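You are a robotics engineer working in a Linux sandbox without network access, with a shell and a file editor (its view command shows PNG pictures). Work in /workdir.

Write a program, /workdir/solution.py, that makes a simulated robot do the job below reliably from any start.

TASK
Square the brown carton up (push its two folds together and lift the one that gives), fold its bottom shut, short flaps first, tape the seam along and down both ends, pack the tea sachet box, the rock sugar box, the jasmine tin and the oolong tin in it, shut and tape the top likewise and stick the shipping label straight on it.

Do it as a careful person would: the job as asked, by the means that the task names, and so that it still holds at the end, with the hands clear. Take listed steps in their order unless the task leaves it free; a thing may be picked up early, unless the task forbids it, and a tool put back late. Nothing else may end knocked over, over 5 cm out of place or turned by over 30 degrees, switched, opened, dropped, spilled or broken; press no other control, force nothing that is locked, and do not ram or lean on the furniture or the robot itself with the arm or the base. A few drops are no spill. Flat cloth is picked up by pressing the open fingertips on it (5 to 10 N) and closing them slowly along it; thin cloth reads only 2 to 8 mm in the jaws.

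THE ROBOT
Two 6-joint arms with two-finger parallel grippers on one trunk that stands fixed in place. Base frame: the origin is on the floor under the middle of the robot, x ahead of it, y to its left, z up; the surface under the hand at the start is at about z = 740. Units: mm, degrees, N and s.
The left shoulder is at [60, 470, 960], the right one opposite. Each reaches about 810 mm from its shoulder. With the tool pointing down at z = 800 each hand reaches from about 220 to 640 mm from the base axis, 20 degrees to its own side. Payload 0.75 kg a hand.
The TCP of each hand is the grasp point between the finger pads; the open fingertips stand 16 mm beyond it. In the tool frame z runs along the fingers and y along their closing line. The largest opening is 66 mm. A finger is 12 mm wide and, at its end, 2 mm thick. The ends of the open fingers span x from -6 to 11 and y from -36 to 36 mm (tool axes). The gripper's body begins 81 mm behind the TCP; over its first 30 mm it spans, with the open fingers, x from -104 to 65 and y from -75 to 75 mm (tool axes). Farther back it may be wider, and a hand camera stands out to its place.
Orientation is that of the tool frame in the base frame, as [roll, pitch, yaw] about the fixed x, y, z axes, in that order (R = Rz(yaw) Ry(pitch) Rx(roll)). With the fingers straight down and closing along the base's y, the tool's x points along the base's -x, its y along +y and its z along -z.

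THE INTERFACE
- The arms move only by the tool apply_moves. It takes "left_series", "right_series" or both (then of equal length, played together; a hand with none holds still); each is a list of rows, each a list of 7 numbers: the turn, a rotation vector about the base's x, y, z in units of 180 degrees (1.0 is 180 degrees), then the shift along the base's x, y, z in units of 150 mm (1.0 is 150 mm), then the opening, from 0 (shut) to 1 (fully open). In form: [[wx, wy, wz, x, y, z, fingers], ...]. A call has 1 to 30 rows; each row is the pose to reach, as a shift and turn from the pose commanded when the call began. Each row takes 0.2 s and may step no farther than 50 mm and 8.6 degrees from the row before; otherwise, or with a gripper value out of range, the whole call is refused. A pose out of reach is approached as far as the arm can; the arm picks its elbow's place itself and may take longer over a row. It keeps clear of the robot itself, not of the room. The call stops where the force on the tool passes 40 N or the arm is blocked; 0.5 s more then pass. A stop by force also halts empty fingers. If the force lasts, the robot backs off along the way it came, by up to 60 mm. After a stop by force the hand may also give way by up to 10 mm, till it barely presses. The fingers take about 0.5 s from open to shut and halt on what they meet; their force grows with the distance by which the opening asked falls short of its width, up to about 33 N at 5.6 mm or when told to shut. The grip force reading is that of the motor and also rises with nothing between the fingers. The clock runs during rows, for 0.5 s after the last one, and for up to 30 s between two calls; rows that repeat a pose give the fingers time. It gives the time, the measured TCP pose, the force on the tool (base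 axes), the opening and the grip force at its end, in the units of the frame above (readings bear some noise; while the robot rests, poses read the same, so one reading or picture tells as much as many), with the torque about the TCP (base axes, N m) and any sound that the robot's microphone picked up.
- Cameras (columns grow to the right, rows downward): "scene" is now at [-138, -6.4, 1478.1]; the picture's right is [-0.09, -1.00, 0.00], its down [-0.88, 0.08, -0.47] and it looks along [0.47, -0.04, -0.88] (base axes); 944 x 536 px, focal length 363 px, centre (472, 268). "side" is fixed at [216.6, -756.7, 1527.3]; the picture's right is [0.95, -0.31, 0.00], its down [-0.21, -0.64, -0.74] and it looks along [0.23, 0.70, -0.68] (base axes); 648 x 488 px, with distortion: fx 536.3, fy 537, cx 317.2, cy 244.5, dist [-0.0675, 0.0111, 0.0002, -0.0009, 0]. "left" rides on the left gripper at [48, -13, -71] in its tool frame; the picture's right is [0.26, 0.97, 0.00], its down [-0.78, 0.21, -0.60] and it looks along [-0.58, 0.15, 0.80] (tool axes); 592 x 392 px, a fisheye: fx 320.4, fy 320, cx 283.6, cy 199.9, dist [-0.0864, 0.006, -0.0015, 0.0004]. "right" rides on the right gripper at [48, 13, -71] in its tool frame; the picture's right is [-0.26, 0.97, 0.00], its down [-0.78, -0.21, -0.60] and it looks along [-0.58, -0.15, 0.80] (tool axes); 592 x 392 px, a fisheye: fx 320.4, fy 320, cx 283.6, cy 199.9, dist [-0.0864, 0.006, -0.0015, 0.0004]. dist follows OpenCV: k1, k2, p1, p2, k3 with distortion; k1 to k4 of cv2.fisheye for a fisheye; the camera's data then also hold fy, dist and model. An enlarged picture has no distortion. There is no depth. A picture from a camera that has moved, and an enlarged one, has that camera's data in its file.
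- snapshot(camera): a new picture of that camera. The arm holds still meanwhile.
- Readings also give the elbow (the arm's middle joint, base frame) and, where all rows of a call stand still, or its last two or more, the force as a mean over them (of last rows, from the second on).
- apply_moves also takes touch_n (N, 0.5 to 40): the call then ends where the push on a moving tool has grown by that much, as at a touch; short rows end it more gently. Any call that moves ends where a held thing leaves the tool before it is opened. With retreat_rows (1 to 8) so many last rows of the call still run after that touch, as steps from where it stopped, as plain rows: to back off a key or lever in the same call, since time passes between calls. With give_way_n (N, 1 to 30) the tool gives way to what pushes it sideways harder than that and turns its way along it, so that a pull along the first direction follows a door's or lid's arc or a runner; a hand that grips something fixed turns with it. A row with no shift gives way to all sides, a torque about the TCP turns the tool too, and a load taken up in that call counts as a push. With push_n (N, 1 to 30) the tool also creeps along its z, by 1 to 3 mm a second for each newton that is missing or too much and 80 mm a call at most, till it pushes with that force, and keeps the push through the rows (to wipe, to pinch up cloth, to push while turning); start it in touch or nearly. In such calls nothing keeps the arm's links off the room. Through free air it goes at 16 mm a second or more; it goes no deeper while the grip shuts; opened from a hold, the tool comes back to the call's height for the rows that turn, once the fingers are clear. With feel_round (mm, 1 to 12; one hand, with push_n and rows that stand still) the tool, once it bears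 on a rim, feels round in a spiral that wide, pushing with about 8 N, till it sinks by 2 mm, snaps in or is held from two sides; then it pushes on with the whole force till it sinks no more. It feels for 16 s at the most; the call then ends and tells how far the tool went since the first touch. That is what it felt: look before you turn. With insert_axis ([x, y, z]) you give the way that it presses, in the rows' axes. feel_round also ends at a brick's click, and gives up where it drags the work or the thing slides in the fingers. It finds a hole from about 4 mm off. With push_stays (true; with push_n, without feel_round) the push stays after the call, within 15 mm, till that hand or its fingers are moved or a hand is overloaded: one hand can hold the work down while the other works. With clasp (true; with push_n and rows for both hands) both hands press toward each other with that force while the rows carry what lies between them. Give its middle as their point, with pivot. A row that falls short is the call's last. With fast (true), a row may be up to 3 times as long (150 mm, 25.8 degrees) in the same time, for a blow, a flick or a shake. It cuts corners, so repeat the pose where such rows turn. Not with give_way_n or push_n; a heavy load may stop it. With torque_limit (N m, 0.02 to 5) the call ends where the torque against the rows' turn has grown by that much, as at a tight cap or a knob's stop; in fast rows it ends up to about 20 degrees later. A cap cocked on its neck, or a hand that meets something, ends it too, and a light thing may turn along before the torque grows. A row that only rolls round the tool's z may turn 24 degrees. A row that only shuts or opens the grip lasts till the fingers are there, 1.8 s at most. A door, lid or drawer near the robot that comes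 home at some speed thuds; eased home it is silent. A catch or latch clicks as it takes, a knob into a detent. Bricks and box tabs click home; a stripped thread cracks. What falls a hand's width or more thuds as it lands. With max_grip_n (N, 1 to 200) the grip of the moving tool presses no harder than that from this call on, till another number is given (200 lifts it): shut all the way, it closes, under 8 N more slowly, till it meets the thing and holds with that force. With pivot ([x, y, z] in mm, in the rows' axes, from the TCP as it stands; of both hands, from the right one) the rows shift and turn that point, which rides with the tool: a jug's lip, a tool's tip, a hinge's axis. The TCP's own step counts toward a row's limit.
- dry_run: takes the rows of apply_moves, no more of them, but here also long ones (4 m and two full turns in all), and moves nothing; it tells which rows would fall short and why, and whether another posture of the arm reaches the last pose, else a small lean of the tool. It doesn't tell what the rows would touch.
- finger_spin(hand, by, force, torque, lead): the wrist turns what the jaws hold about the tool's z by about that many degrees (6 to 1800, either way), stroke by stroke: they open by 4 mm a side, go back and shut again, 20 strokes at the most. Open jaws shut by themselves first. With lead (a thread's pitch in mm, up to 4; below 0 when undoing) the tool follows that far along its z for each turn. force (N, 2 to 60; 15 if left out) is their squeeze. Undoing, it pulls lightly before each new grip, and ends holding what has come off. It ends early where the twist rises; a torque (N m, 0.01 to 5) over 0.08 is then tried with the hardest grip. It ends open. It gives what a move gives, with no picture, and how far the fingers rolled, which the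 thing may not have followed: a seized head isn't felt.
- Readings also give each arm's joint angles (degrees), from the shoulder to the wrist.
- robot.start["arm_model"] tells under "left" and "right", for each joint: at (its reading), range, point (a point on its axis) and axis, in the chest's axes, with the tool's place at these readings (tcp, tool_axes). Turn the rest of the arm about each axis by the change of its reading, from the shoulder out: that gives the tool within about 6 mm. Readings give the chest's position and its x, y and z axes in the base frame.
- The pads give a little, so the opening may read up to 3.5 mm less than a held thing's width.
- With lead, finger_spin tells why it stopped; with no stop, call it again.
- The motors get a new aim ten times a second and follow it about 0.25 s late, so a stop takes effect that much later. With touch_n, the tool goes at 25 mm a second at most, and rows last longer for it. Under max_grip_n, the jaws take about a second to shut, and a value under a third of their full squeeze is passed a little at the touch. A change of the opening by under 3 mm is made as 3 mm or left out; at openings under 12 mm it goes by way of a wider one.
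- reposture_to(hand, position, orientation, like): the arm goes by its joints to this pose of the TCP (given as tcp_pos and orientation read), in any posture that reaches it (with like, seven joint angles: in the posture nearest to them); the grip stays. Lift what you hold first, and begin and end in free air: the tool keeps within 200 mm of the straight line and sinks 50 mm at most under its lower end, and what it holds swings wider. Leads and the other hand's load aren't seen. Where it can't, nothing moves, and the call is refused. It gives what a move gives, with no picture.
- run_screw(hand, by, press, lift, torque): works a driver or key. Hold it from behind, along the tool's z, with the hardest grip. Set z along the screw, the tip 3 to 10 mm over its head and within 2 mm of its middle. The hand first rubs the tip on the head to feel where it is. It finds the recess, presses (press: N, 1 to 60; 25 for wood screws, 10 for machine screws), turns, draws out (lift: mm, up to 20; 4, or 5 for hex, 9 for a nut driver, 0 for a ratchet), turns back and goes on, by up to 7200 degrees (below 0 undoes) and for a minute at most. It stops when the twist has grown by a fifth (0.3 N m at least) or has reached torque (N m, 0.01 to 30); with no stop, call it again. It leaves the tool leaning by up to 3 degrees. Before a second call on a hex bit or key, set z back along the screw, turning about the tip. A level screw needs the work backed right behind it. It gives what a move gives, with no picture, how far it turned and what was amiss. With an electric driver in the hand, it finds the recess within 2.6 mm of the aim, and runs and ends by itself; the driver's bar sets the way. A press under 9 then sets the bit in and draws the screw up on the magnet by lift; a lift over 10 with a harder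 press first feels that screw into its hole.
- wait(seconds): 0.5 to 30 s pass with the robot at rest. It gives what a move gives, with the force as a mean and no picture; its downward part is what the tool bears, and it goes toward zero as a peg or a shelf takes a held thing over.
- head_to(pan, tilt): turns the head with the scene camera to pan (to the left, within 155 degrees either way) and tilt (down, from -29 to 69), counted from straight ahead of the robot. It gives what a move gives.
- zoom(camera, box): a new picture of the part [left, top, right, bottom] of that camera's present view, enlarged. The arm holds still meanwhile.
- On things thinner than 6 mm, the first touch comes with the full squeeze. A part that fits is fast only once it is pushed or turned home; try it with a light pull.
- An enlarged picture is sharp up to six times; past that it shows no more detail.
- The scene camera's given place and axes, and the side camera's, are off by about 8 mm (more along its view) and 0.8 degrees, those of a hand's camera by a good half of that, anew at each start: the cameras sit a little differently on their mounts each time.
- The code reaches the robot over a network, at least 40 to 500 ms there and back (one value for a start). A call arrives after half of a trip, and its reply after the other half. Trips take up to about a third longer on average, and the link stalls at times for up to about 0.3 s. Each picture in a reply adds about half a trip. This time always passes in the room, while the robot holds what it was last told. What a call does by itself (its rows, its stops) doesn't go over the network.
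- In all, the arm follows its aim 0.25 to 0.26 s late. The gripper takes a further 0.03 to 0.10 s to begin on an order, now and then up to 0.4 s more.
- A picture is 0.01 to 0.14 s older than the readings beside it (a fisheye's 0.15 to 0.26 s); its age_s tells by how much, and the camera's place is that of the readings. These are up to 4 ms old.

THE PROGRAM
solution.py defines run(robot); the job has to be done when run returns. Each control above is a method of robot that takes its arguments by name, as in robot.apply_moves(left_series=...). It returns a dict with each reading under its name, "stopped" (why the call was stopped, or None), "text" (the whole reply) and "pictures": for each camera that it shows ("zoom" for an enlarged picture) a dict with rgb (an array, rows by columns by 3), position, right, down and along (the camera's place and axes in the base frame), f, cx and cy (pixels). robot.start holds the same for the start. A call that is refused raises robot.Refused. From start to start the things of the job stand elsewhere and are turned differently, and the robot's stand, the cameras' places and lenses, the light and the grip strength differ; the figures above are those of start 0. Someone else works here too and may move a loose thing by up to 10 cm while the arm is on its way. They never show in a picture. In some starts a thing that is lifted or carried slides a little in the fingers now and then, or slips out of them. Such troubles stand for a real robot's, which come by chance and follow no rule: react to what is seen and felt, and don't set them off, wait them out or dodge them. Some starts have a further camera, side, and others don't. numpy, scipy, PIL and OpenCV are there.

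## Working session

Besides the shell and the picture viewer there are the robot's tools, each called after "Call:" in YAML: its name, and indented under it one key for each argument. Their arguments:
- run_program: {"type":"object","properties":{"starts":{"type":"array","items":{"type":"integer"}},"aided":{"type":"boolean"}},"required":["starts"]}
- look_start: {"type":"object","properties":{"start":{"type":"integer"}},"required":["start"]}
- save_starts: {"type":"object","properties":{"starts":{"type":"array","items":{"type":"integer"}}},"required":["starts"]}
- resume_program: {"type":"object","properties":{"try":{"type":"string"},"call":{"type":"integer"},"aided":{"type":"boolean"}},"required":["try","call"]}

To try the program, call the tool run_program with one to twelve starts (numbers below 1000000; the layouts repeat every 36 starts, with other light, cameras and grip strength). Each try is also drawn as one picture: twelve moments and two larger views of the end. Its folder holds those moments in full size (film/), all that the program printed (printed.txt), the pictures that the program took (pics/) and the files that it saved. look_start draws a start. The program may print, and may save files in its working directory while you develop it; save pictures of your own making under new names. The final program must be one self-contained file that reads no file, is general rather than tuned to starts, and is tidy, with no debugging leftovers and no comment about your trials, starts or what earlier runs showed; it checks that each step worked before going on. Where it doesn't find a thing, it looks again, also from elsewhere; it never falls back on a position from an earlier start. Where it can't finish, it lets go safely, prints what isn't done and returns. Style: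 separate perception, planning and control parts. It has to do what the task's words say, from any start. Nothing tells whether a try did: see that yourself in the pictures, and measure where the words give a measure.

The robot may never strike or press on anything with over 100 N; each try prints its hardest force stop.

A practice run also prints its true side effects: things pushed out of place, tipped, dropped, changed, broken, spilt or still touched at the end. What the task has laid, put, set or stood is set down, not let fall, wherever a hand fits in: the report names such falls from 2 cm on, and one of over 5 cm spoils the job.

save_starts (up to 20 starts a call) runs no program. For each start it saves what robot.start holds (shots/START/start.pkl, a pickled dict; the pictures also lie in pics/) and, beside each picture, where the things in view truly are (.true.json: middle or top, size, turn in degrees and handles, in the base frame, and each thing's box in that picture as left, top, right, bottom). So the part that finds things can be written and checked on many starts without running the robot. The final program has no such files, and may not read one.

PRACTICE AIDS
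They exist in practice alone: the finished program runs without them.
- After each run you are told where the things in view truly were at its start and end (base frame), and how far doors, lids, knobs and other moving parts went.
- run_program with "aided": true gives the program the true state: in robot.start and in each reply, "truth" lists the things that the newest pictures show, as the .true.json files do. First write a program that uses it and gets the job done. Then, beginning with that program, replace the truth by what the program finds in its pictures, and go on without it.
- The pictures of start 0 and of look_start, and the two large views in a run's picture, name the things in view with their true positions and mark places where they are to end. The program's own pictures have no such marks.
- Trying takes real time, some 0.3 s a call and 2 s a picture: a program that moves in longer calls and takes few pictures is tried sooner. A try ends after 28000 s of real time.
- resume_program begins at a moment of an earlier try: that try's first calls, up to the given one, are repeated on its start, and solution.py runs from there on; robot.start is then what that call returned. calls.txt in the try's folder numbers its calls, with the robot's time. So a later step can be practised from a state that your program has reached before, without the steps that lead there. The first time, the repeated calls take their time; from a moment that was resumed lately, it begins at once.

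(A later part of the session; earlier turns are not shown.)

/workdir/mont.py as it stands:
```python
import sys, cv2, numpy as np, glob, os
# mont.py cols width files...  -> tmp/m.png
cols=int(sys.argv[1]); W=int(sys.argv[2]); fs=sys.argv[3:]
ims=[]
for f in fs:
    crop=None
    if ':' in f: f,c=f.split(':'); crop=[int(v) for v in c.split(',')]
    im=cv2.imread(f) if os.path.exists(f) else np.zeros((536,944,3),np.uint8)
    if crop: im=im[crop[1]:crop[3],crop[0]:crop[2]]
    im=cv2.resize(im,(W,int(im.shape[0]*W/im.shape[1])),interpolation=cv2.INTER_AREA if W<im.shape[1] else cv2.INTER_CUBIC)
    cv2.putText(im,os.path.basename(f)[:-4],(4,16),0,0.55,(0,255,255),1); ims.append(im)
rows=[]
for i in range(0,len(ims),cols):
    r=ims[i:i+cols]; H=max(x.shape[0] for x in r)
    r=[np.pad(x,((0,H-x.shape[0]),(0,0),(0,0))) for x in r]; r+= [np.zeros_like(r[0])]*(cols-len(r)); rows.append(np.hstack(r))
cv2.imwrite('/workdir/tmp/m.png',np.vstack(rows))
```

```bash
cd /workdir && echo "## 2"; sed -n '/\[471\] TROUBLE/,$p' runs/098_start2/log.txt | cut -c1-175; echo "## 26";  sed -n '/== 3 /,$p' runs/098_start26/log.txt | cut -c1-175
```

```text
## 2
  [471] TROUBLE the carton does not come along @ persist:2044 shut_bottom:2332 bring_carton:2247
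  [471]  | l p(299,471,1058) miss(-1,-1,-1) r0 F(2,-1,2) w30.5 | r p(299,-472,1053) miss(-0,2,5) r1 F(-0,1,-0) w40.5
  [479] see carton (340,-20,140,-2,3,1,-2,-10,917) 0.89/2800 n1 err(3,2) y-0.9 FBF:0 LBF:-0 RBF:0
  [486] see carton (340,-20,141,-2,3,1,-2,-9,917) 0.75/3175 n2 err(3,2) y-0.9 BBF:-0 BW:97 FBF:0 FTF:0 LBF:-0 LTF:0 LW:83 RBF:0 RW:83
  [497] see carton (338,-20,148,-2,3,2,-2,-10,917) 0.88/2775 n1 err(2,2) y-0.6 FBF:0 RBF:0
  [510] see carton (337,-21,149,-2,3,2,-2,-10,917) 0.79/3555 n3 err(3,3) y-1.1 BBF:-0 BW:98 FBF:0 LBF:-0 LTF:0 LW:82 RBF:0 RTF:-0 RW:82
  [522] see carton (334,-22,145,98,101,-1,-3,-6,917) 0.86/2895 n1 err(1,3) y-1.4 FBF:-1
  [535] see carton (335,-22,145,98,101,-1,-3,-6,917) 0.79/4495 n3 err(1,2) y-1.5 BBF:-1 BTF:1 BW:93 FBF:-1 FTF:0 LBF:98 LW:87 RBF:99 RW:87
  [552] see carton (334,-20,143,88,88,50,49,-4,917) 0.84/2615 n1 err(-3,4) y-1.5 FBF:51 RBF:91
== 4 fold its bottom shut done, ck 552, t 0 cpu 35
  [553] see carton (335,-20,143,88,88,51,48,-4,917) 0.85/2640 n1 err(-2,4) y-1.6 FBF:51 RBF:91
  [577] gauge p(5,0,5) turn(-3,-5,0) 0.60/590 true roller err(-7,4,-6) turn(0,-0,-1)
  [591] see carton (335,-20,143,88,88,51,48,-4,917) 0.75/3575 n3 err(-2,3) y-1.6 BBF:51 BW:90 FBF:51 LBF:90 LTF:0 LW:90 RBF:91 RW:90
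  [596] see carton (334,-21,144,90,90,90,90,-4,917) 0.80/1940 n1 err(-0,3) y-1.0 BBF:90 BTF:0 BW:90 FBF:90 LBF:91 LTF:0 LW:90 RBF:91
  [600] gauge p(5,1,5) turn(-2,-6,0) 0.68/745 true roller err(-3,3,-7) turn(-0,1,-1)
  [613] gauge p(4,-0,1) turn(1,-5,-0) 0.67/595 true roller err(-5,3,2) turn(-0,-0,-1)
   !! [636] heard: snap
   !! [641] REFUSED reposture_to it found no way there; nothing moved
  [641] TROUBLE the robot refused a call: it found no way there; nothing moved @ persist:2044 tape:2485 begin:1900 travel:1887
  [641]  | l p(382,16,992) miss(-4,-2,-3) r1 F(2,-2,-1) w6.2 | r p(324,27,1344) miss(-1,-3,-0) r0 F(0,2,-5) w22.4
  [648] see carton (336,-17,144,90,90,93,90,-4,917) 0.78/2310 n1 err(0,3) y-1.4 BBF:91 FBF:90 LBF:94
  [651] gauge p(2,3,-2) turn(0,-6,3) 0.51/335 true roller err(-4,9,3) turn(2,1,1)
  [669] see carton (336,-17,144,90,90,93,90,-4,917) 0.68/3080 n3 err(0,3) y-1.5 BBF:91 BW:90 FBF:90 LBF:94 LTF:0 LW:90 RBF:95 RW:90
  [674] see carton (334,-21,144,90,90,90,90,-3,917) 0.66/1590 n1 err(2,3) y-1.8 BBF:91 BW:90 FBF:90 FTF:4 LBF:94 LTF:0 LW:90 RBF:94
  [678] gauge p(4,3,1) turn(1,-5,2) 0.67/725 true roller err(-2,-0,2) turn(-1,-0,-2)
  [695] gauge p(7,3,1) turn(3,-6,2) 0.66/585 true roller err(-5,-3,5) turn(0,-1,-2)
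   !! [708] heard: snap
  [745] TROUBLE the tape gun is held back @ persist:2044 tape:2482 run_tape:2522 roll:2455
  [745]  | l p(371,18,889) miss(6,-1,30) r3 F(-0,-1,3) w4.9 | r p(153,148,995) miss(-6,9,14) r2 F(-1,-2,-3) w24.8
  [752] see carton (306,141,184,90,90,93,95,-4,917) 0.46/1030 n1 err(9,10) y-0.1 BBF:90 BTF:1 BW:90 FBF:90 LBF:91 LTF:1 LW:90 RBF:91
  [755] gauge p(16,6,-5) turn(3,-3,5) 0.76/660 true roller err(-1,-3,2) turn(-2,0,-2)
  [755] TROUBLE there is no room for the arms @ persist:2044 tape:2473 approach:1990
  [755]  | l p(298,471,1059) miss(1,-1,-2) r0 F(2,1,1) w18.9 | r p(155,149,1000) miss(-3,5,16) r2 F(-0,1,-6) w22.1
GAVE UP tape the bottom there is no room for the arms
## 26
== 3 stand it bottom up done, ck 222, t 0 cpu 6
  [225] see carton (281,-0,91,1,1,0,-1,-1,917) 0.88/2125 n1 err(1,0) y0.4 LBF:1 LW:89 RBF:0 RW:89
  [232] see carton (281,-0,91,1,1,0,-1,-1,917) 0.77/3100 n2 err(1,1) y0.4 BBF:-0 BW:91 FBF:0 FTF:1 LBF:1 LTF:0 LW:89 RBF:0 RW:89
  [242] see carton (349,-20,143,-2,1,1,-1,-3,917) 0.89/2895 n1 err(-0,-1) y-0.4 FBF:0 LBF:0 RBF:0
  [254] see carton (349,-20,143,-2,1,1,-1,-2,917) 0.81/3875 n3 err(1,-1) y-0.7 BBF:-0 BW:91 FBF:0 LBF:0 LTF:0 LW:89 RBF:0 RTF:0 RW:89
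  [266] see carton (351,-22,140,100,100,-1,-1,-4,917) 0.88/2975 n1 err(-1,-0) y-0.9 FBF:0 RBF:100
  [266] TROUBLE there is no room for the arms @ persist:2044 shut_bottom:2334 approach:1990
  [266]  | l p(298,471,1057) miss(0,-1,1) r0 F(2,-0,1) w6.8 | r p(297,-471,1058) miss(1,1,-1) r0 F(4,-0,2) w6.8
  [274] see carton (351,-22,140,99,100,-1,-1,-4,917) 0.86/2915 n1 err(-2,-0) y-0.9 FBF:0 RBF:100 RW:87
  [281] see carton (351,-22,140,99,100,-1,-1,-4,917) 0.83/3510 n2 err(-1,-0) y-0.9 BBF:-0 BW:93 FBF:0 FTF:-0 LBF:100 LTF:0 LW:87 RBF:100 RW:87
  [291] see carton (344,1,143,98,98,-0,-1,-4,917) 0.87/2925 n1 err(-1,-0) y-1.4 BBF:-0 FBF:0 LW:87
  [304] see carton (345,1,143,98,98,-0,-1,-4,917) 0.80/4185 n3 err(-0,-0) y-1.6 BBF:-0 BW:93 FBF:0 LBF:98 LTF:0 LW:87 RBF:98 RTF:0 RW:87
  [316] see carton (343,2,141,102,103,-0,-1,-4,917) 0.87/2870 n1 err(-1,-0) y-1.0 BBF:-0 FBF:0 LW:87
  [329] see carton (343,2,141,102,103,-0,-1,-4,917) 0.72/3960 n3 err(-1,-0) y-1.2 BBF:-0 BTF:1 BW:93 FBF:0 FTF:0 LBF:102 LW:87 RBF:102 RW:87
  [346] see carton (344,6,139,88,88,51,50,-4,917) 0.92/2880 n1 err(-3,0) y-0.2 LBF:95 LW:88
== 4 fold its bottom shut done, ck 346, t 0 cpu 19
  [348] see carton (345,6,139,88,88,51,50,-4,917) 0.91/2860 n1 err(-3,0) y-0.2 LBF:95 LW:88
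  [367] gauge p(0,0,-4) turn(-1,0,0) 0.60/595 true roller err(3,-3,0) turn(-7,-1,-0)
  [380] see carton (344,6,139,88,88,51,50,-4,917) 0.87/4105 n3 err(-3,1) y-0.1 BBF:52 BW:92 FBF:52 LBF:95 LTF:0 LW:88 RBF:94 RW:88
  [385] see carton (345,5,140,90,90,90,90,-4,917) 0.87/2315 n1 err(-1,-1) y-0.9 BBF:90 BW:92 FBF:90 FTF:2 LBF:95 LTF:0 LW:88 RBF:94
  [389] gauge p(2,0,-5) turn(-3,-0,1) 0.67/750 true roller err(2,-5,3) turn(-3,-0,-0)
  [418] TROUBLE the tape does not stick @ persist:2044 tape:2482 run_tape:2509 start_tape:2536
  [418]  | l p(286,56,922) miss(1,-1,-3) r0 F(-4,3,27) w52.7 | r p(564,-157,1017) miss(-1,-2,-7) r1 F(2,1,-2) w22.1
  [424] see carton (343,12,141,90,90,90,60,-5,917) 0.87/2510 n1 err(-2,0) y-0.3 BBF:53 BW:93 FBF:53 LBF:95 RBF:94 RTF:0 RW:87
  [427] gauge p(8,-0,-0) turn(-1,-5,1) 0.60/645 true roller err(1,-14,9) turn(-2,-2,-3)
  [439] see carton (343,12,140,90,90,90,60,-4,917) 0.79/3385 n3 err(-3,0) y-0.2 BBF:53 BW:93 FBF:53 LBF:95 LTF:0 LW:87 RBF:94 RW:87
  [444] see carton (343,10,141,90,90,90,90,-4,917) 0.89/2360 n1 err(-1,-0) y-0.8 BBF:90 BW:93 FBF:90 FTF:2 LBF:95 LTF:0 LW:87 RBF:94
  [448] gauge p(7,-2,5) turn(-2,-9,-1) 0.67/740 true roller err(1,-3,-3) turn(-0,1,-0)
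  [468] gauge p(10,0,15) turn(1,-17,1) 0.61/550 true roller err(0,-6,6) turn(5,-1,0)
  [468] TROUBLE the right arm cannot reach [ 452.  -69. 1140.] @ persist:2044 tape:2482 run_tape:2512 roll:2447
  [468]  | l p(285,61,922) miss(0,-2,-3) r0 F(-4,3,24) w53.0 | r p(465,-54,1141) miss(1,-3,-1) r1 F(1,1,-6) w21.8
  [474] see carton (344,17,138,90,90,73,53,-5,917) 0.92/2780 n1 err(-3,-0) y-0.1 BBF:74 BW:93 FBF:53 LBF:95 LW:87 RBF:94 RTF:0 RW:87
  [477] gauge p(11,1,13) turn(0,-17,1) 0.61/565 true roller err(1,-7,6) turn(2,-1,-1)
  [477] TROUBLE there is no room for the arms @ persist:2044 tape:2473 approach:1990
  [477]  | l p(297,470,1057) miss(1,-0,0) r1 F(3,0,0) w66.0 | r p(464,-55,1154) miss(-0,-6,-13) r1 F(2,1,-4) w21.8
GAVE UP tape the bottom there is no room for the arms
```

```bash
cd /workdir && echo "## 30"; sed -n '/== 4 /,/\[522\] TROUBLE/p' runs/098_start30/log.txt | cut -c1-175; grep "tape end" runs/098_start30/log.txt | tail -8; echo "## 6";  sed -n '/== 3 /,$p' runs/098_start6/log.txt | cut -c1-150; ls runs/098_start30
```

```text
## 30
== 4 fold its bottom shut done, ck 394, t 0 cpu 12
  [396] see carton (322,-20,140,88,88,51,50,-4,917) 0.86/2625 n1 err(-2,-2) y-0.9 FBF:52 RBF:92
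  [415] gauge p(8,1,5) turn(2,-1,1) 0.65/730 true roller err(-7,3,2) turn(-2,-2,-1)
  [429] see carton (324,-20,139,88,88,51,50,-4,917) 0.74/3485 n3 err(-2,-3) y-0.2 BBF:51 BW:91 FBF:52 LBF:93 LTF:0 LW:89 RBF:92 RW:89
  [434] see carton (321,-23,140,90,90,90,90,-4,917) 0.78/1890 n1 err(-0,-2) y-1.1 BBF:90 BW:91 FBF:90 FTF:4 LBF:93 LTF:0 LW:89 RBF:92
  [438] gauge p(11,0,9) turn(0,-3,1) 0.65/790 true roller err(-1,5,-6) turn(-2,0,-1)
  [455] gauge p(11,0,10) turn(1,-3,0) 0.64/640 true roller err(-4,3,-3) turn(-0,-1,-2)
   !! [456] heard: snap, rip
   !! [478] heard: snap
  [493] gauge p(11,0,10) turn(1,-3,0) 0.42/380 true roller err(-20,7,-90) turn(1,24,-1)
  [515] see carton (322,-18,140,90,90,97,88,-4,917) 0.75/2230 n1 err(-0,-2) y-0.4 FBF:90 RBF:93 RW:89
  [516] tape end 0: True length 222, across (-2,-1,0)
  [522] tape end 1: True length 62, across (11,2,1,3)
  [522] tape end -1: False length 30, across (-2,0,1)
  [522] TROUBLE the tape does not run down both ends @ persist:2044 tape:2487 check_tape:2499
  [522] tape end 1: True length 62, across (11,2,1,3)
  [522] tape end -1: False length 30, across (-2,0,1)
  [654] tape end 0: True length 222, across (-2,-1,-1)
  [660] tape end 1: True length 62, across (10,1,1,7)
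  [660] tape end -1: False length 32, across (-2,0,3,-12)
  [787] tape end 0: True length 222, across (-2,-1,0)
  [793] tape end 1: True length 62, across (11,1,1,1)
  [793] tape end -1: False length 30, across (0,0,5)
## 6
== 3 stand it bottom up done, ck 285, t 0 cpu 5
  [287] see carton (278,12,90,-0,1,1,-0,-1,917) 0.83/2060 n1 err(2,-2) y0.1 LBF:-0 LW:88 RBF:-0 RW:88
  [294] see carton (278,12,90,-0,1,1,-0,-1,917) 0.73/2975 n2 err(2,-3) y0.1 BBF:0 BW:92 FBF:0 FTF:0 LBF:-0 LTF:0 LW:88 RBF:-0 RW:88
  [305] see carton (345,-19,143,-2,2,2,-1,-4,917) 0.91/3015 n1 err(1,-2) y-1.1 FBF:0 LBF:-0 RBF:-0
  [317] see carton (344,-20,144,-2,2,2,-1,-4,917) 0.82/3960 n3 err(2,-1) y-1.6 BBF:0 BW:92 FBF:0 LBF:-0 LTF:0 LW:88 RBF:-0 RTF:-0 RW:88
  [329] see carton (343,-22,141,100,103,0,-2,-5,917) 0.90/3075 n1 err(1,-1) y-0.8 FBF:-0 RBF:100 RW:87
  [342] see carton (343,-22,141,100,103,0,-2,-5,917) 0.82/4680 n3 err(1,-1) y-1.0 BBF:-1 BTF:1 BW:93 FBF:-0 FTF:-0 LBF:100 LW:87 RBF:100 RW:87
  [359] see carton (345,-18,139,88,88,50,50,-5,917) 0.90/2895 n1 err(-4,-1) y-0.3 FBF:52 RBF:91
== 4 fold its bottom shut done, ck 359, t 0 cpu 11
  [360] see carton (345,-18,139,88,88,50,50,-5,917) 0.91/2925 n1 err(-4,-1) y-0.2 FBF:52 RBF:91
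  [380] gauge p(5,0,1) turn(0,-2,1) 0.65/615 true roller err(-3,-2,-2) turn(-1,-1,-1)
  [393] see carton (345,-17,139,88,88,50,50,-5,917) 0.86/4190 n3 err(-4,-1) y-0.2 BBF:51 BW:92 FBF:52 LBF:93 LTF:0 LW:88 RBF:91 RW:88
  [398] see carton (345,-19,140,90,90,90,90,-5,917) 0.84/2185 n1 err(-1,-1) y-0.7 BBF:90 BW:92 FBF:90 FTF:2 LBF:93 LTF:0 LW:88 RBF:91
  [402] gauge p(10,1,3) turn(-1,-3,1) 0.64/690 true roller err(-2,0,-0) turn(-0,-0,-1)
  [421] gauge p(10,1,5) turn(-0,-5,2) 0.66/625 true roller err(-1,-5,-0) turn(-2,-1,-3)
   !! [444] heard: snap
  [459] gauge p(15,0,-9) turn(-0,6,0) 0.65/665 true roller err(-3,1,-2) turn(1,-0,-1)
  [479] see carton (345,-17,140,90,90,92,89,-5,917) 0.81/2435 n1 err(-1,-1) y-1.1 RBF:92
  [480] tape end 0: True length 222, across (-2,-1,0)
  [486] tape end 1: True length 62, across (7,3,1,8)
  [486] tape end -1: True length 62, across (-10,-1,-1,-8)
== 5 tape the bottom done, ck 486, t 0 cpu 13
  [494] see carton (344,-17,140,89,92,91,88,-5,917) 0.74/2230 n1 err(-1,-1) y-1.0 RBF:92
  [507] see carton (345,-17,140,89,92,91,88,-5,917) 0.62/3625 n3 err(-1,-1) y-0.9 BBF:90 BW:92 FBF:90 LBF:93 LTF:0 LW:88 RBF:92 RTF:-0 RW:88
  [517] see carton (344,-20,91,81,91,93,89,-4,917) 0.66/1830 n1 err(-2,-2) y-0.9 LBF:93 LW:88 RBF:91 RTF:-0 RW:88
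  [530] see carton (344,-20,91,81,91,93,89,-4,917) 0.52/2405 n3 err(-2,-2) y-0.8 BBF:90 BW:92 FBF:90 LBF:93 LTF:0 LW:88 RBF:91 RTF:-0 RW:88
  [544] see carton (345,-20,92,2,3,3,-2,-0,844) 0.78/2145 n1 err(2,-2) y-0.5 LTF:1 RTF:1 RW:88
  [545] tape end 0: False length 30, across (41,43,40)
== 6 turn the carton upright done, ck 545, t 0 cpu 18
  [548] see carton (346,-20,92,1,3,3,19,2,844) 0.86/1970 n1 err(1,-3) y0.3 LTF:1 RTF:1 RW:88
  [554] see carton (346,-20,92,1,3,3,19,2,844) 0.75/2525 n2 err(1,-3) y0.4 BBF:90 BTF:1 BW:92 FBF:90 FTF:1 LTF:1 RBF:90 RTF:1 RW:88
  [564] see carton (334,12,132,1,2,3,1,-0,844) 0.83/2440 n1 err(4,-2) y-0.1 LTF:1
  [577] see carton (334,13,132,1,2,3,1,-0,844) 0.70/3465 n3 err(5,-2) y0.3 BBF:90 BTF:1 BW:92 FBF:90 FTF:1 LTF:1 LW:88 RTF:0 RW:88
  [587] see carton (333,14,131,0,2,-52,-43,1,844) 0.66/2130 n1 err(3,2) y-0.9 LTF:1
== 7 open its top wide done, ck 587, t 0 cpu 13
  [589] see carton (333,14,131,-0,2,-51,-43,1,844) 0.66/2115 n1 err(3,2) y-0.8 LTF:1
  [598] see carton (332,14,131,-0,2,-51,-43,1,844) 0.60/2820 n2 err(3,2) y-0.9 BBF:90 BTF:-44 BW:92 FBF:90 FTF:-40 LTF:1 RBF:90 RTF:0 RW:88
  [602] see carton (333,14,131,-0,2,-52,-43,1,844) 0.65/2000 n1 err(3,2) y-0.7 BBF:90 BTF:-44 BW:92 FBF:90 FTF:-40 LTF:1 RBF:90 RTF:0 RW:88
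== 8 pack the goods done, ck 718, t 1868 cpu 17
  [724] see carton (334,16,131,-0,2,-40,-43,1,844) 0.83/2505 n1 err(3,1) y0.1 LTF:1
  [730] see carton (334,16,131,-0,2,-40,-43,1,844) 0.83/3565 n2 err(3,1) y0.1 BBF:90 BTF:-44 BW:92 FBF:90 FTF:-40 LTF:1 RBF:90 RTF:0 RW:88
  [739] see carton (342,-21,143,-0,3,-39,-42,1,844) 0.82/2190 n1 err(4,0) y0.4 BTF:-42
  [751] see carton (342,-21,143,-0,3,-39,-42,1,844) 0.73/3105 n3 err(3,1) y0.4 BTF:-42 BW:92 FTF:-40 LBF:90 LTF:1 LW:88 RBF:90 RTF:0 RW:88
  [761] see carton (340,-22,144,62,66,-39,-42,-0,844) 0.83/2235 n1 err(4,-0) y0.1 BTF:-42
  [774] see carton (341,-22,144,62,66,-39,-42,0,844) 0.79/2685 n3 err(4,-0) y0.1 BTF:-42 BW:92 FBF:90 FTF:-40 LBF:90 LTF:64 LW:88 RTF:66 RW:88
  [794] see carton (337,-25,143,88,88,54,44,-2,844) 0.89/2210 n1 err(4,0) y-1.0 
== 9 shut the top done, ck 794, t 0 cpu 11
  [796] see carton (337,-25,143,88,88,54,44,-2,844) 0.91/2250 n1 err(4,0) y-0.9 
  [809] see carton (333,-24,143,88,88,54,44,0,844) 0.72/3635 n3 err(-2,1) y-0.8 BBF:90 BTF:46 BW:92 FTF:53 LBF:90 LTF:88 LW:88 RTF:88 RW:88
   !! [811] left hand out of reach, approached as far as the arm can: row 4 (row 4: the arm would meet the robot's body; short by 11.0 mm and 0.0 degr
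  [811] TROUBLE a hand was held back @ persist:2044 tape:2470 bring_carton:2246 slide_box:2286 check_arrival:2075
  [811]  | l p(227,55,823) miss(1,2,-11) r0 F(0,-1,2) w59.5 | r p(440,-105,813) miss(-0,1,-0) r0 F(1,-0,1) w59.8
  [823] see carton (337,-25,143,88,89,54,44,-2,844) 0.89/2200 n1 err(4,0) y-1.0 
  [836] see carton (334,-23,143,88,89,54,44,1,844) 0.73/3705 n3 err(-2,1) y-0.6 BBF:90 BTF:46 BW:92 FTF:53 LBF:90 LTF:88 LW:88 RTF:88 RW:88
   !! [838] left hand out of reach, approached as far as the arm can: row 4 (row 4: the arm would meet the robot's body; short by 8.0 mm and 0.0 degre
  [848] see carton (343,-2,142,88,90,54,44,-1,844) 0.90/2380 n1 err(4,-0) y-0.5 
  [865] gauge p(4,1,6) turn(-0,-3,1) 0.66/625 true roller err(-4,0,-5) turn(-2,-0,-1)
  [877] see carton (343,-1,142,88,90,54,44,-1,844) 0.83/3445 n3 err(4,-1) y-0.5 BTF:46 BW:92 FBF:90 FTF:53 LBF:90 LTF:88 LW:88 RTF:88
  [882] see carton (343,-2,142,90,90,90,90,-1,844) 0.92/1935 n1 err(4,-1) y-0.6 BBF:90 BTF:90 BW:92 FBF:90 FTF:90 LBF:90 LTF:90 LW:88
  [886] gauge p(4,1,7) turn(-2,-4,1) 0.72/825 true roller err(-2,-0,-1) turn(0,-0,-1)
   !! [897] heard: snap, rip
  [903] gauge p(7,1,7) turn(-0,-6,1) 0.71/635 true roller err(-3,-5,5) turn(1,-2,-2)
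   !! [927] heard: snap
  [942] gauge p(10,1,9) turn(2,-9,1) 0.59/595 true roller err(-1,0,1) turn(-3,-1,-1)
  [962] see carton (343,1,143,90,90,98,92,-1,844) 0.77/1915 n1 err(4,0) y-0.7 
  [963] tape end 0: True length 222, across (-10,-1,-1)
  [969] tape end 1: True length 90, across (20,1,1)
  [969] tape end -1: True length 90, across (-1,-1,-1)
== 10 tape the top done, ck 969, t 0 cpu 21
  [973] see carton (343,1,143,90,90,98,92,-1,844) 0.77/1915 n1 err(4,0) y-0.7 
  [974] label None 0.00/0 | true (-351,-92,-31) y41.3 t0
  [998] see carton (343,1,143,90,90,98,92,-1,844) 0.69/2470 n2 err(4,0) y-0.7 BBF:90 BTF:90 BW:92 FTF:90 LTF:90 LW:88 RBF:90 RTF:90 RW:88
  [1002] label (13,-33,47) y0.2 t41 0.92/350 | true (13,-34,45) y0.3 t42
  [1036] see carton (344,1,143,90,90,98,92,-1,844) 0.77/1925 n1 err(4,-1) y-1.1 
  [1037] label (5,-36,0) y-0.5 t0 1.00/380 | true (6,-36,-1) y-0.1 t0
== 11 stick the label on done, ck 1037, t 0 cpu 10
== 12 take the hands away done, ck 1038, t 2732 cpu 0
calls.txt
ck188.pkl
ck287.pkl
ck321.pkl
ck394.pkl
ck83.pkl
film
film.png
log.txt
moves.txt
pics
printed.txt
roll.txt
solution.py
sq.txt
tape516_0.png
tape522_-1.png
tape522_1.png
tape654_0.png
tape660_-1.png
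tape660_1.png
tape787_0.png
tape793_-1.png
tape793_1.png
trouble522.png
trouble660.png
trouble793.png
```

```bash
cd /workdir && python3 mont.py 3 520 runs/098_start30/tape516_0.png runs/098_start30/tape522_-1.png runs/098_start30/tape793_-1.png runs/098_start6/tape480_0.png runs/098_start6/tape969_-1.png runs/098_start6/label1037.png; head -36 runs/098_start30/roll.txt | cut -c1-150
```

```text
 0  [441] roll at(-124,1,-57) miss(-1,-1,2) ff4 F(-7,3,-6) w21.6 TRUE (-125,-1,-55) g121 ax -0,1
 0  [442] roll at(-122,-1,-48) miss(-2,1,2) ff4 F(-3,-1,-7) w21.6 TRUE (-125,-1,-49) g120 ax -0,1
 0  [443] roll at(-123,0,-34) miss(-0,-0,2) ff4 F(-3,-0,-8) w21.6 TRUE (-125,2,-34) g120 ax -2,0
 0  [444] roll at(-123,0,-19) miss(-0,-0,1) ff4 F(-5,-1,-8) w21.6 TRUE (-125,0,-19) g119 ax -0,1
 0  [445] roll at(-123,1,-5) miss(0,-1,-0) ff4 F(-3,0,-8) w21.6 TRUE (-125,2,-5) g120 ax -1,1
 0  [446] swin at(-135,1,-44) miss(-0,-1,-11) ff0 F(0,0,-1) w21.6 TRUE (-136,3,-43) g121 ax -2,1
rip 1  [447] roll at(-123,-0,-51) miss(-3,0,-4) ff6 F(-6,4,-6) w21.6 TRUE (-125,1,-51) g120 ax -1,1
rip 1  [448] roll at(-119,-2,-48) miss(-5,3,2) ff6 F(-4,0,-8) w22.0 TRUE (-125,-1,-51) g119 ax -0,1
rip 1  [449] roll at(-116,-0,-34) miss(-4,1,2) ff6 F(-5,1,-8) w22.4 TRUE (-126,0,-41) g117 ax 0,1
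rip 1  [450] roll at(-114,0,-18) miss(-4,-0,0) ff6 F(-5,0,-8) w22.4 TRUE (-125,3,-26) g117 ax -1,1
rip 1  [451] roll at(-112,1,-5) miss(-2,-1,0) ff6 F(-5,1,-8) w22.4 TRUE (-126,2,-15) g116 ax -1,1
rip 1  [452] swin at(-101,2,23) miss(-1,-2,-1) ff0 F(-1,1,-7) w21.6 TRUE (-100,6,25) g88 ax -1,1
snap rip 3  [456] roll at(-101,-3,7) miss(-1,3,5) ff7 F(0,1,4) w21.6 TRUE (-99,-3,12) g89 ax -1,-0
rip rip 4  [457] roll at(-90,-0,7) miss(-0,0,1) ff7 F(-1,0,7) w21.6 TRUE (-86,-3,12) g89 ax 2,0
rip rip 5  [458] roll at(-67,1,7) miss(2,-1,0) ff7 F(-2,2,6) w21.6 TRUE (-64,3,11) g89 ax -3,1
rip rip 6  [459] roll at(-40,0,7) miss(0,-0,-0) ff7 F(-1,-2,6) w21.6 TRUE (-36,1,12) g89 ax -1,1
rip rip 8  [463] roll at(-18,-1,7) miss(3,1,0) ff7 F(-2,-4,3) w21.6 TRUE (-14,-5,11) g68 ax 1,-1
rip rip 9  [464] roll at(14,1,7) miss(1,-1,0) ff7 F(-3,-2,4) w21.6 TRUE (17,-2,11) g68 ax -1,-0
rip rip 10  [465] roll at(48,1,8) miss(2,-2,-1) ff7 F(-3,-3,3) w21.6 TRUE (53,-3,11) g68 ax -1,-0
rip rip 11  [466] roll at(79,-1,8) miss(1,1,-0) ff7 F(-3,-2,3) w21.6 TRUE (84,-6,11) g68 ax -1,-0
rip rip 12  [467] roll at(100,-1,8) miss(0,1,-0) ff7 F(-3,-2,3) w21.6 TRUE (103,-7,11) g62 ax 1,-1
rip rip 12  [469] swin at(138,4,-19) miss(-3,-4,-1) ff0 F(1,0,-2) w21.6 TRUE (144,-2,-18) g23 ax -0,-1
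rip rip 12  [470] roll at(138,4,-19) miss(-3,-3,-1) ff0 F(0,0,-3) w21.6 TRUE (143,-1,-18) g23 ax -0,-1
rip rip 12  [471] roll at(121,2,-12) miss(4,-2,-4) ff6 F(2,0,-3) w21.6 TRUE (127,-4,-13) g16 ax -2,-1
rip rip 13  [472] roll at(118,0,-30) miss(5,-0,4) ff6 F(4,-1,-3) w22.0 TRUE (126,-5,-35) g17 ax -1,-1
rip rip 14  [473] roll at(115,0,-38) miss(4,-0,1) ff6 F(6,-1,-2) w22.4 TRUE (127,-5,-48) g19 ax -1,-1
rip rip 14  [474] roll at(113,-1,-47) miss(3,0,-1) ff6 F(7,-0,-1) w22.4 TRUE (127,-5,-62) g20 ax -1,-1
 0  [475] roll at(108,0,-49) miss(6,-1,5) ff4 F(8,3,-6) w22.8 TRUE (129,-6,-60) g40 ax -2,-1
 0  [476] roll at(107,-1,-47) miss(3,0,3) ff4 F(7,4,-7) w22.8 TRUE (129,-5,-60) g41 ax -1,-1
 0  [477] roll at(105,2,-42) miss(3,-2,-2) ff4 F(7,4,-6) w23.2 TRUE (130,-3,-54) g49 ax -1,-1
snap 1  [478] roll at(105,0,-42) miss(3,-1,-2) ff4 F(6,5,-6) w23.2 TRUE (131,-3,-52) g55 ax -1,0
snap 1  [479] swin at(153,-5,-51) miss(-3,5,-4) ff0 F(-3,-2,-2) w23.2 TRUE (180,-8,-60) g57 ax 0,-0
 0  [578] roll at(-124,1,-55) miss(-2,-1,0) ff4 F(-7,3,-6) w21.6 TRUE (-125,1,-51) g122 ax 1,1
 0  [579] roll at(-123,-1,-48) miss(-1,1,2) ff4 F(-2,-0,-8) w21.6 TRUE (-126,-1,-47) g121 ax 2,1
 0  [580] roll at(-123,0,-34) miss(-0,-0,2) ff4 F(-3,0,-8) w21.6 TRUE (-126,-1,-33) g121 ax 2,1
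 0  [581] roll at(-123,1,-18) miss(-0,-1,0) ff4 F(-3,1,-7) w21.6 TRUE (-126,2,-17) g120 ax 0,0
```

View /workdir/tmp/m.png

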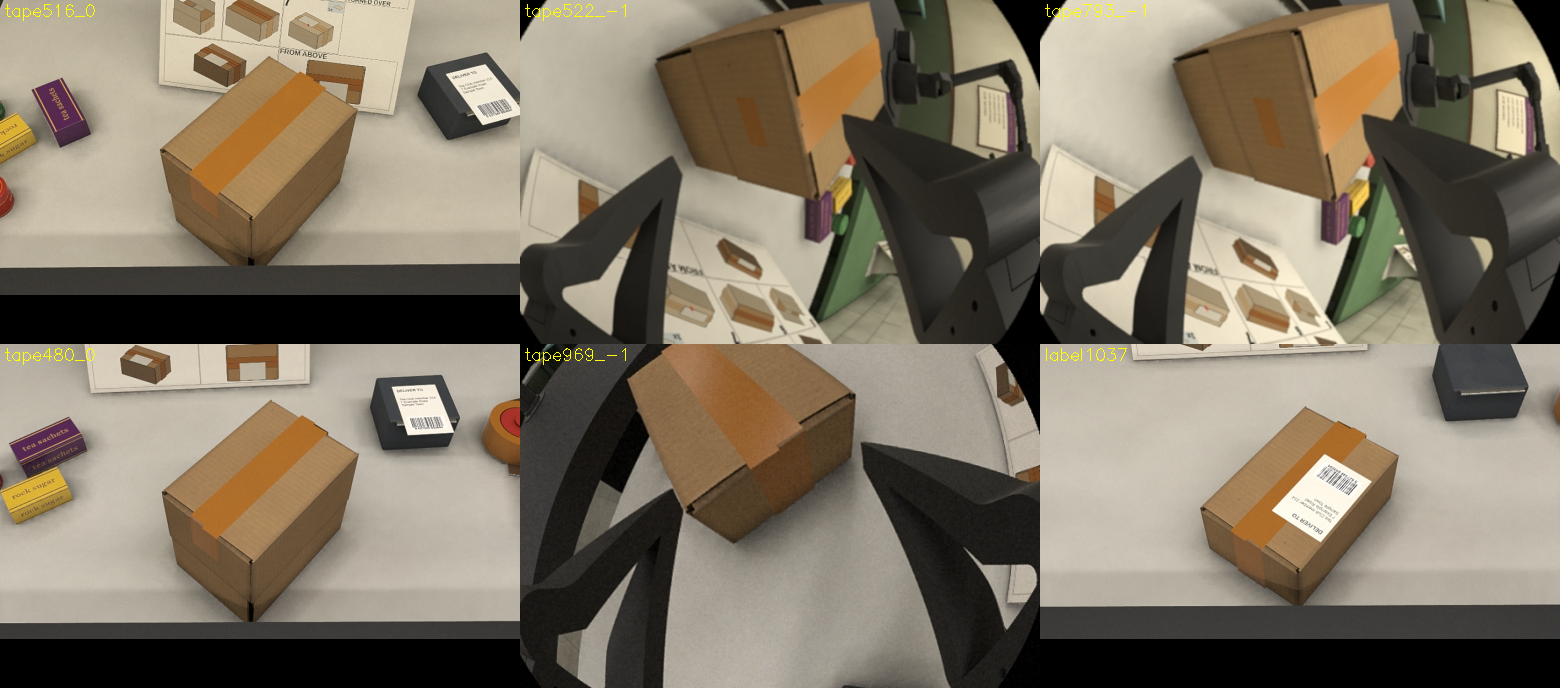

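```bash
cd /workdir && echo 26; cut -c1-130 runs/098_start26/roll.txt | sed 's/roll at/ /'; echo 6; cut -c1-130 runs/098_start6/roll.txt | sed 's/roll at/ /' | awk 'NR<=13 || (NR>=29 && NR<=44)'; echo 2;  cut -c1-130 runs/098_start2/roll.txt | sed 's/roll at/ /' | head -12
```

```text
26
 0  [392]  (-120,2,-52) miss(-5,-2,-3) ff4 F(-4,4,-6) w21.8 TRUE (-125,6,-57) g123 ax 3,3
 0  [393]  (-118,-1,-47) miss(-4,1,1) ff4 F(-5,4,-8) w21.8 TRUE (-126,9,-55) g122 ax 1,3
 0  [394]  (-116,-1,-34) miss(-3,1,2) ff4 F(-1,-1,-8) w21.8 TRUE (-124,13,-44) g121 ax -1,3
 0  [395]  (-114,-1,-20) miss(-2,1,2) ff4 F(-3,-1,-8) w21.8 TRUE (-125,13,-30) g120 ax 0,4
 0  [396]  (-114,-0,-6) miss(-1,1,1) ff4 F(-3,-0,-8) w21.8 TRUE (-125,14,-17) g119 ax 0,4
 0  [397] swin at(-135,2,-46) miss(-0,-2,-9) ff0 F(-1,2,-2) w22.1 TRUE (-145,17,-56) g120 ax -0,5
 0  [398]  (-115,1,-49) miss(-11,-1,-6) ff6 F(-3,5,-7) w22.1 TRUE (-124,17,-60) g121 ax 0,5
 0  [399]  (-115,0,-55) miss(-3,-0,-0) ff6 F(-6,5,-5) w22.1 TRUE (-124,18,-64) g120 ax -1,4
 0  [400]  (-111,-1,-49) miss(-5,2,3) ff6 F(-5,1,-7) w22.4 TRUE (-126,17,-64) g118 ax -1,4
 0  [401]  (-109,-1,-35) miss(-3,1,3) ff6 F(-4,-1,-7) w22.4 TRUE (-125,18,-51) g117 ax -1,4
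 0  [402]  (-107,-0,-19) miss(-3,1,1) ff6 F(-3,-0,-7) w22.8 TRUE (-125,20,-35) g117 ax -2,4
 0  [403]  (-105,-1,-6) miss(-3,1,1) ff6 F(-3,0,-8) w22.8 TRUE (-126,19,-26) g115 ax -2,4
 0  [404] swin at(-137,6,-46) miss(2,-6,-9) ff0 F(-1,1,-2) w22.1 TRUE (-147,26,-59) g119 ax -2,6
 0  [405]  (-115,5,-50) miss(-10,-5,-5) ff7 F(-6,4,-7) w22.1 TRUE (-125,30,-62) g120 ax -3,5
 0  [406]  (-113,-0,-53) miss(-6,1,-2) ff7 F(-7,4,-5) w22.4 TRUE (-125,22,-68) g118 ax -3,5
 0  [407]  (-105,-0,-47) miss(-9,1,1) ff7 F(-6,5,-6) w23.1 TRUE (-125,23,-68) g116 ax -3,5
 0  [408]  (-103,-1,-46) miss(-5,1,0) ff7 F(-6,5,-4) w23.1 TRUE (-125,24,-68) g115 ax -3,5
 0  [409]  (-99,-2,-34) miss(-8,3,2) ff7 F(-4,-0,-7) w23.5 TRUE (-125,22,-60) g114 ax -3,5
 0  [410]  (-99,-1,-32) miss(-8,1,-0) ff7 F(-4,-0,-8) w23.5 TRUE (-124,27,-57) g114 ax -4,5
 0  [411]  (-100,-0,-31) miss(-8,1,-1) ff7 F(-5,1,-8) w23.5 TRUE (-125,26,-57) g113 ax -4,5
 0  [412]  (-99,0,-21) miss(-8,0,3) ff7 F(-3,-0,-7) w23.5 TRUE (-126,26,-47) g113 ax -4,5
 0  [413]  (-99,0,-19) miss(-8,1,1) ff7 F(-4,-0,-9) w23.5 TRUE (-126,26,-45) g113 ax -4,5
 0  [414]  (-99,0,-18) miss(-8,0,0) ff7 F(-3,-1,-8) w23.5 TRUE (-124,28,-43) g114 ax -4,5
 0  [415]  (-99,-1,-5) miss(-9,1,0) ff7 F(-3,-1,-8) w23.5 TRUE (-126,27,-31) g113 ax -3,5
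 0  [416]  (-99,0,-3) miss(-9,0,-2) ff7 F(-3,-1,-7) w23.5 TRUE (-125,27,-29) g113 ax -4,5
 0  [417]  (-99,1,-2) miss(-9,-1,-3) ff7 F(-2,-0,-7) w23.5 TRUE (-125,27,-28) g113 ax -4,5
 0  [418] swin at(-134,2,-48) miss(-1,-2,-7) ff0 F(-1,2,-2) w22.1 TRUE (-145,28,-64) g119 ax -4,6
 0  [452]  (-123,2,-56) miss(-2,-1,1) ff4 F(-5,3,-7) w21.8 TRUE (-125,3,-59) g139 ax -0,-1
 0  [453]  (-122,-2,-48) miss(-1,2,2) ff4 F(-5,4,-6) w21.8 TRUE (-126,0,-51) g138 ax -0,-1
 0  [454]  (-122,-2,-35) miss(-1,2,3) ff4 F(-4,0,-7) w21.8 TRUE (-125,0,-40) g138 ax -0,-1
 0  [455]  (-120,-0,-19) miss(-2,0,1) ff4 F(-4,-1,-8) w22.1 TRUE (-125,2,-24) g137 ax -0,-1
 0  [456]  (-119,1,-7) miss(-1,-1,2) ff4 F(-3,-1,-7) w22.1 TRUE (-125,2,-15) g136 ax -0,-1
 0  [457] swin at(-135,3,-45) miss(0,-3,-10) ff0 F(-1,1,-2) w22.1 TRUE (-140,6,-52) g138 ax -1,0
 0  [458]  (-120,1,-48) miss(-6,-1,-7) ff6 F(-6,4,-5) w22.1 TRUE (-125,4,-57) g137 ax -0,-1
 0  [459]  (-120,1,-53) miss(-2,-0,-2) ff6 F(-7,5,-5) w22.1 TRUE (-125,1,-60) g137 ax -0,-1
 0  [460]  (-117,-0,-50) miss(-3,1,4) ff6 F(-7,4,-7) w22.4 TRUE (-125,1,-61) g135 ax -0,-1
 0  [461]  (-113,-2,-35) miss(-5,3,3) ff6 F(-4,-0,-7) w22.8 TRUE (-125,1,-52) g134 ax -0,-1
rip 1  [462]  (-111,0,-20) miss(-4,-0,2) ff6 F(-4,-1,-6) w23.1 TRUE (-125,2,-41) g132 ax 1,-0
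rip rip 2  [463]  (-108,1,-6) miss(-3,-1,1) ff6 F(-4,-1,-7) w23.5 TRUE (-125,4,-29) g131 ax 0,0
rip rip 2  [465] swin at(-101,0,22) miss(-1,-0,0) ff0 F(-0,1,-7) w21.8 TRUE (-104,31,16) g89 ax -0,7
6
 0  [406]  (-121,0,-56) miss(-4,0,1) ff4 F(-4,5,-7) w21.7 TRUE (-124,4,-54) g123 ax -2,0
 0  [407]  (-119,-1,-49) miss(-3,1,3) ff4 F(-5,2,-7) w21.7 TRUE (-124,3,-49) g122 ax -2,0
 0  [408]  (-119,2,-34) miss(-1,-2,2) ff4 F(-4,0,-8) w21.7 TRUE (-125,6,-35) g121 ax -2,1
 0  [409]  (-119,1,-19) miss(-1,-1,1) ff4 F(-3,-1,-6) w21.7 TRUE (-125,6,-20) g121 ax -1,1
 0  [410]  (-119,0,-4) miss(-0,-0,-1) ff4 F(-3,-1,-7) w21.7 TRUE (-126,5,-6) g121 ax -2,1
 0  [411] swin at(-135,-1,-46) miss(-0,1,-9) ff0 F(-1,1,-2) w21.7 TRUE (-141,3,-47) g122 ax -2,2
rip 1  [412]  (-119,-2,-52) miss(-7,2,-3) ff6 F(-5,4,-7) w21.7 TRUE (-125,3,-53) g122 ax -2,1
rip 1  [413]  (-118,-2,-55) miss(-3,2,-0) ff6 F(-7,4,-6) w21.7 TRUE (-126,2,-57) g121 ax -1,1
rip 1  [414]  (-116,-2,-51) miss(-3,2,5) ff6 F(-5,0,-8) w21.7 TRUE (-126,4,-55) g119 ax -3,0
rip 1  [415]  (-115,2,-34) miss(-2,-2,2) ff6 F(-4,1,-8) w22.0 TRUE (-124,5,-38) g119 ax -1,1
rip rip 2  [416]  (-114,0,-19) miss(-2,-0,1) ff6 F(-4,1,-8) w22.0 TRUE (-125,4,-24) g119 ax -1,1
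rip rip 3  [417]  (-114,-0,-5) miss(-1,0,0) ff6 F(-4,1,-8) w22.0 TRUE (-124,4,-10) g119 ax -1,1
rip rip 3  [418] swin at(-101,-0,21) miss(-1,0,1) ff0 F(-0,2,-6) w21.7 TRUE (-104,10,24) g89 ax -1,2
 0  [441]  (115,1,-49) miss(5,-1,5) ff4 F(7,4,-6) w22.8 TRUE (129,2,-58) g39 ax -2,-1
 0  [442]  (115,1,-45) miss(2,-2,1) ff4 F(7,4,-6) w22.8 TRUE (127,4,-53) g39 ax -2,-0
 0  [443]  (113,-0,-43) miss(3,-0,-1) ff4 F(6,4,-8) w22.8 TRUE (129,4,-51) g48 ax -1,-0
snap 1  [444]  (113,-0,-43) miss(0,0,-1) ff4 F(7,3,-7) w22.8 TRUE (131,3,-50) g54 ax -1,-0
snap 1  [445] swin at(151,-3,-52) miss(-1,3,-3) ff0 F(-4,-3,-4) w22.8 TRUE (166,3,-58) g55 ax -1,1
 0  [888]  (-123,0,-61) miss(-3,-0,6) ff4 F(-5,4,-7) w21.7 TRUE (-131,1,-63) g122 ax 1,-0
 0  [889]  (-121,-2,-50) miss(-3,2,4) ff4 F(-6,4,-7) w21.7 TRUE (-131,4,-53) g121 ax -0,0
 0  [890]  (-120,-2,-34) miss(-1,2,2) ff4 F(-6,5,-7) w21.7 TRUE (-131,3,-37) g120 ax -0,0
 0  [891]  (-120,-3,-23) miss(-1,3,5) ff4 F(-4,-1,-7) w21.7 TRUE (-131,4,-26) g120 ax -0,0
 0  [892]  (-120,0,-4) miss(-0,-0,-1) ff4 F(-5,-0,-8) w21.7 TRUE (-131,8,-9) g120 ax -1,-0
 0  [893] swin at(-134,4,-45) miss(-1,-4,-10) ff0 F(-0,1,-2) w21.7 TRUE (-145,12,-49) g121 ax -2,1
rip 1  [894]  (-121,2,-50) miss(-5,-2,-5) ff6 F(-7,5,-6) w21.7 TRUE (-131,10,-54) g121 ax -0,1
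rip 1  [895]  (-120,2,-52) miss(-3,-1,-3) ff6 F(-7,4,-6) w21.7 TRUE (-131,10,-58) g120 ax -1,1
rip 1  [896]  (-117,-1,-50) miss(-3,1,4) ff6 F(-7,5,-8) w22.0 TRUE (-131,9,-58) g119 ax -1,1
snap rip 3  [897]  (-115,-1,-35) miss(-3,1,3) ff6 F(-6,4,-8) w22.0 TRUE (-130,10,-44) g119 ax -1,1
rip rip 4  [898]  (-114,-3,-22) miss(-3,3,4) ff6 F(-5,-0,-8) w22.4 TRUE (-130,9,-32) g118 ax -1,1
2
 0  [603]  (-124,0,-57) miss(-2,-0,2) ff4 F(-4,4,-5) w21.6 TRUE (-126,-4,-52) g123 ax -3,-2
 0  [604]  (-122,-2,-50) miss(-2,2,4) ff4 F(-2,1,-9) w21.6 TRUE (-127,-5,-47) g122 ax -3,-2
 0  [605]  (-122,-1,-33) miss(-1,1,1) ff4 F(-3,-1,-7) w21.6 TRUE (-126,-2,-30) g122 ax -4,-2
 0  [606]  (-122,1,-18) miss(-0,-1,0) ff4 F(-4,-0,-8) w21.6 TRUE (-126,-0,-16) g122 ax -4,-2
 0  [607]  (-118,2,1) miss(-4,-1,-6) ff4 F(-2,-1,-6) w21.9 TRUE (-122,-2,4) g123 ax -2,-1
 0  [608]  (-115,3,4) miss(-4,-3,-9) ff4 F(-5,5,-2) w21.9 TRUE (-119,3,5) g123 ax -4,-1
rip 1  [609]  (-114,3,4) miss(-2,-3,-9) ff4 F(-6,4,1) w21.9 TRUE (-118,3,7) g124 ax -5,0
rip 1  [610] swin at(-104,-5,20) miss(2,5,2) ff0 F(-2,4,-5) w21.6 TRUE (-107,-6,26) g89 ax -5,-1
rip 1  [614]  (-104,-7,6) miss(2,7,6) ff7 F(0,1,4) w21.6 TRUE (-103,-7,12) g90 ax -2,-1
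rip 1  [615]  (-105,-4,5) miss(3,4,3) ff7 F(-1,-4,9) w21.6 TRUE (-103,-4,11) g91 ax -4,-1
rip rip 2  [616]  (-91,-0,6) miss(1,0,1) ff7 F(-1,2,5) w21.6 TRUE (-89,-1,11) g90 ax -2,-1
rip rip 3  [617]  (-63,2,6) miss(-2,-2,0) ff7 F(-1,4,6) w21.6 TRUE (-61,1,11) g91 ax -4,-1
```

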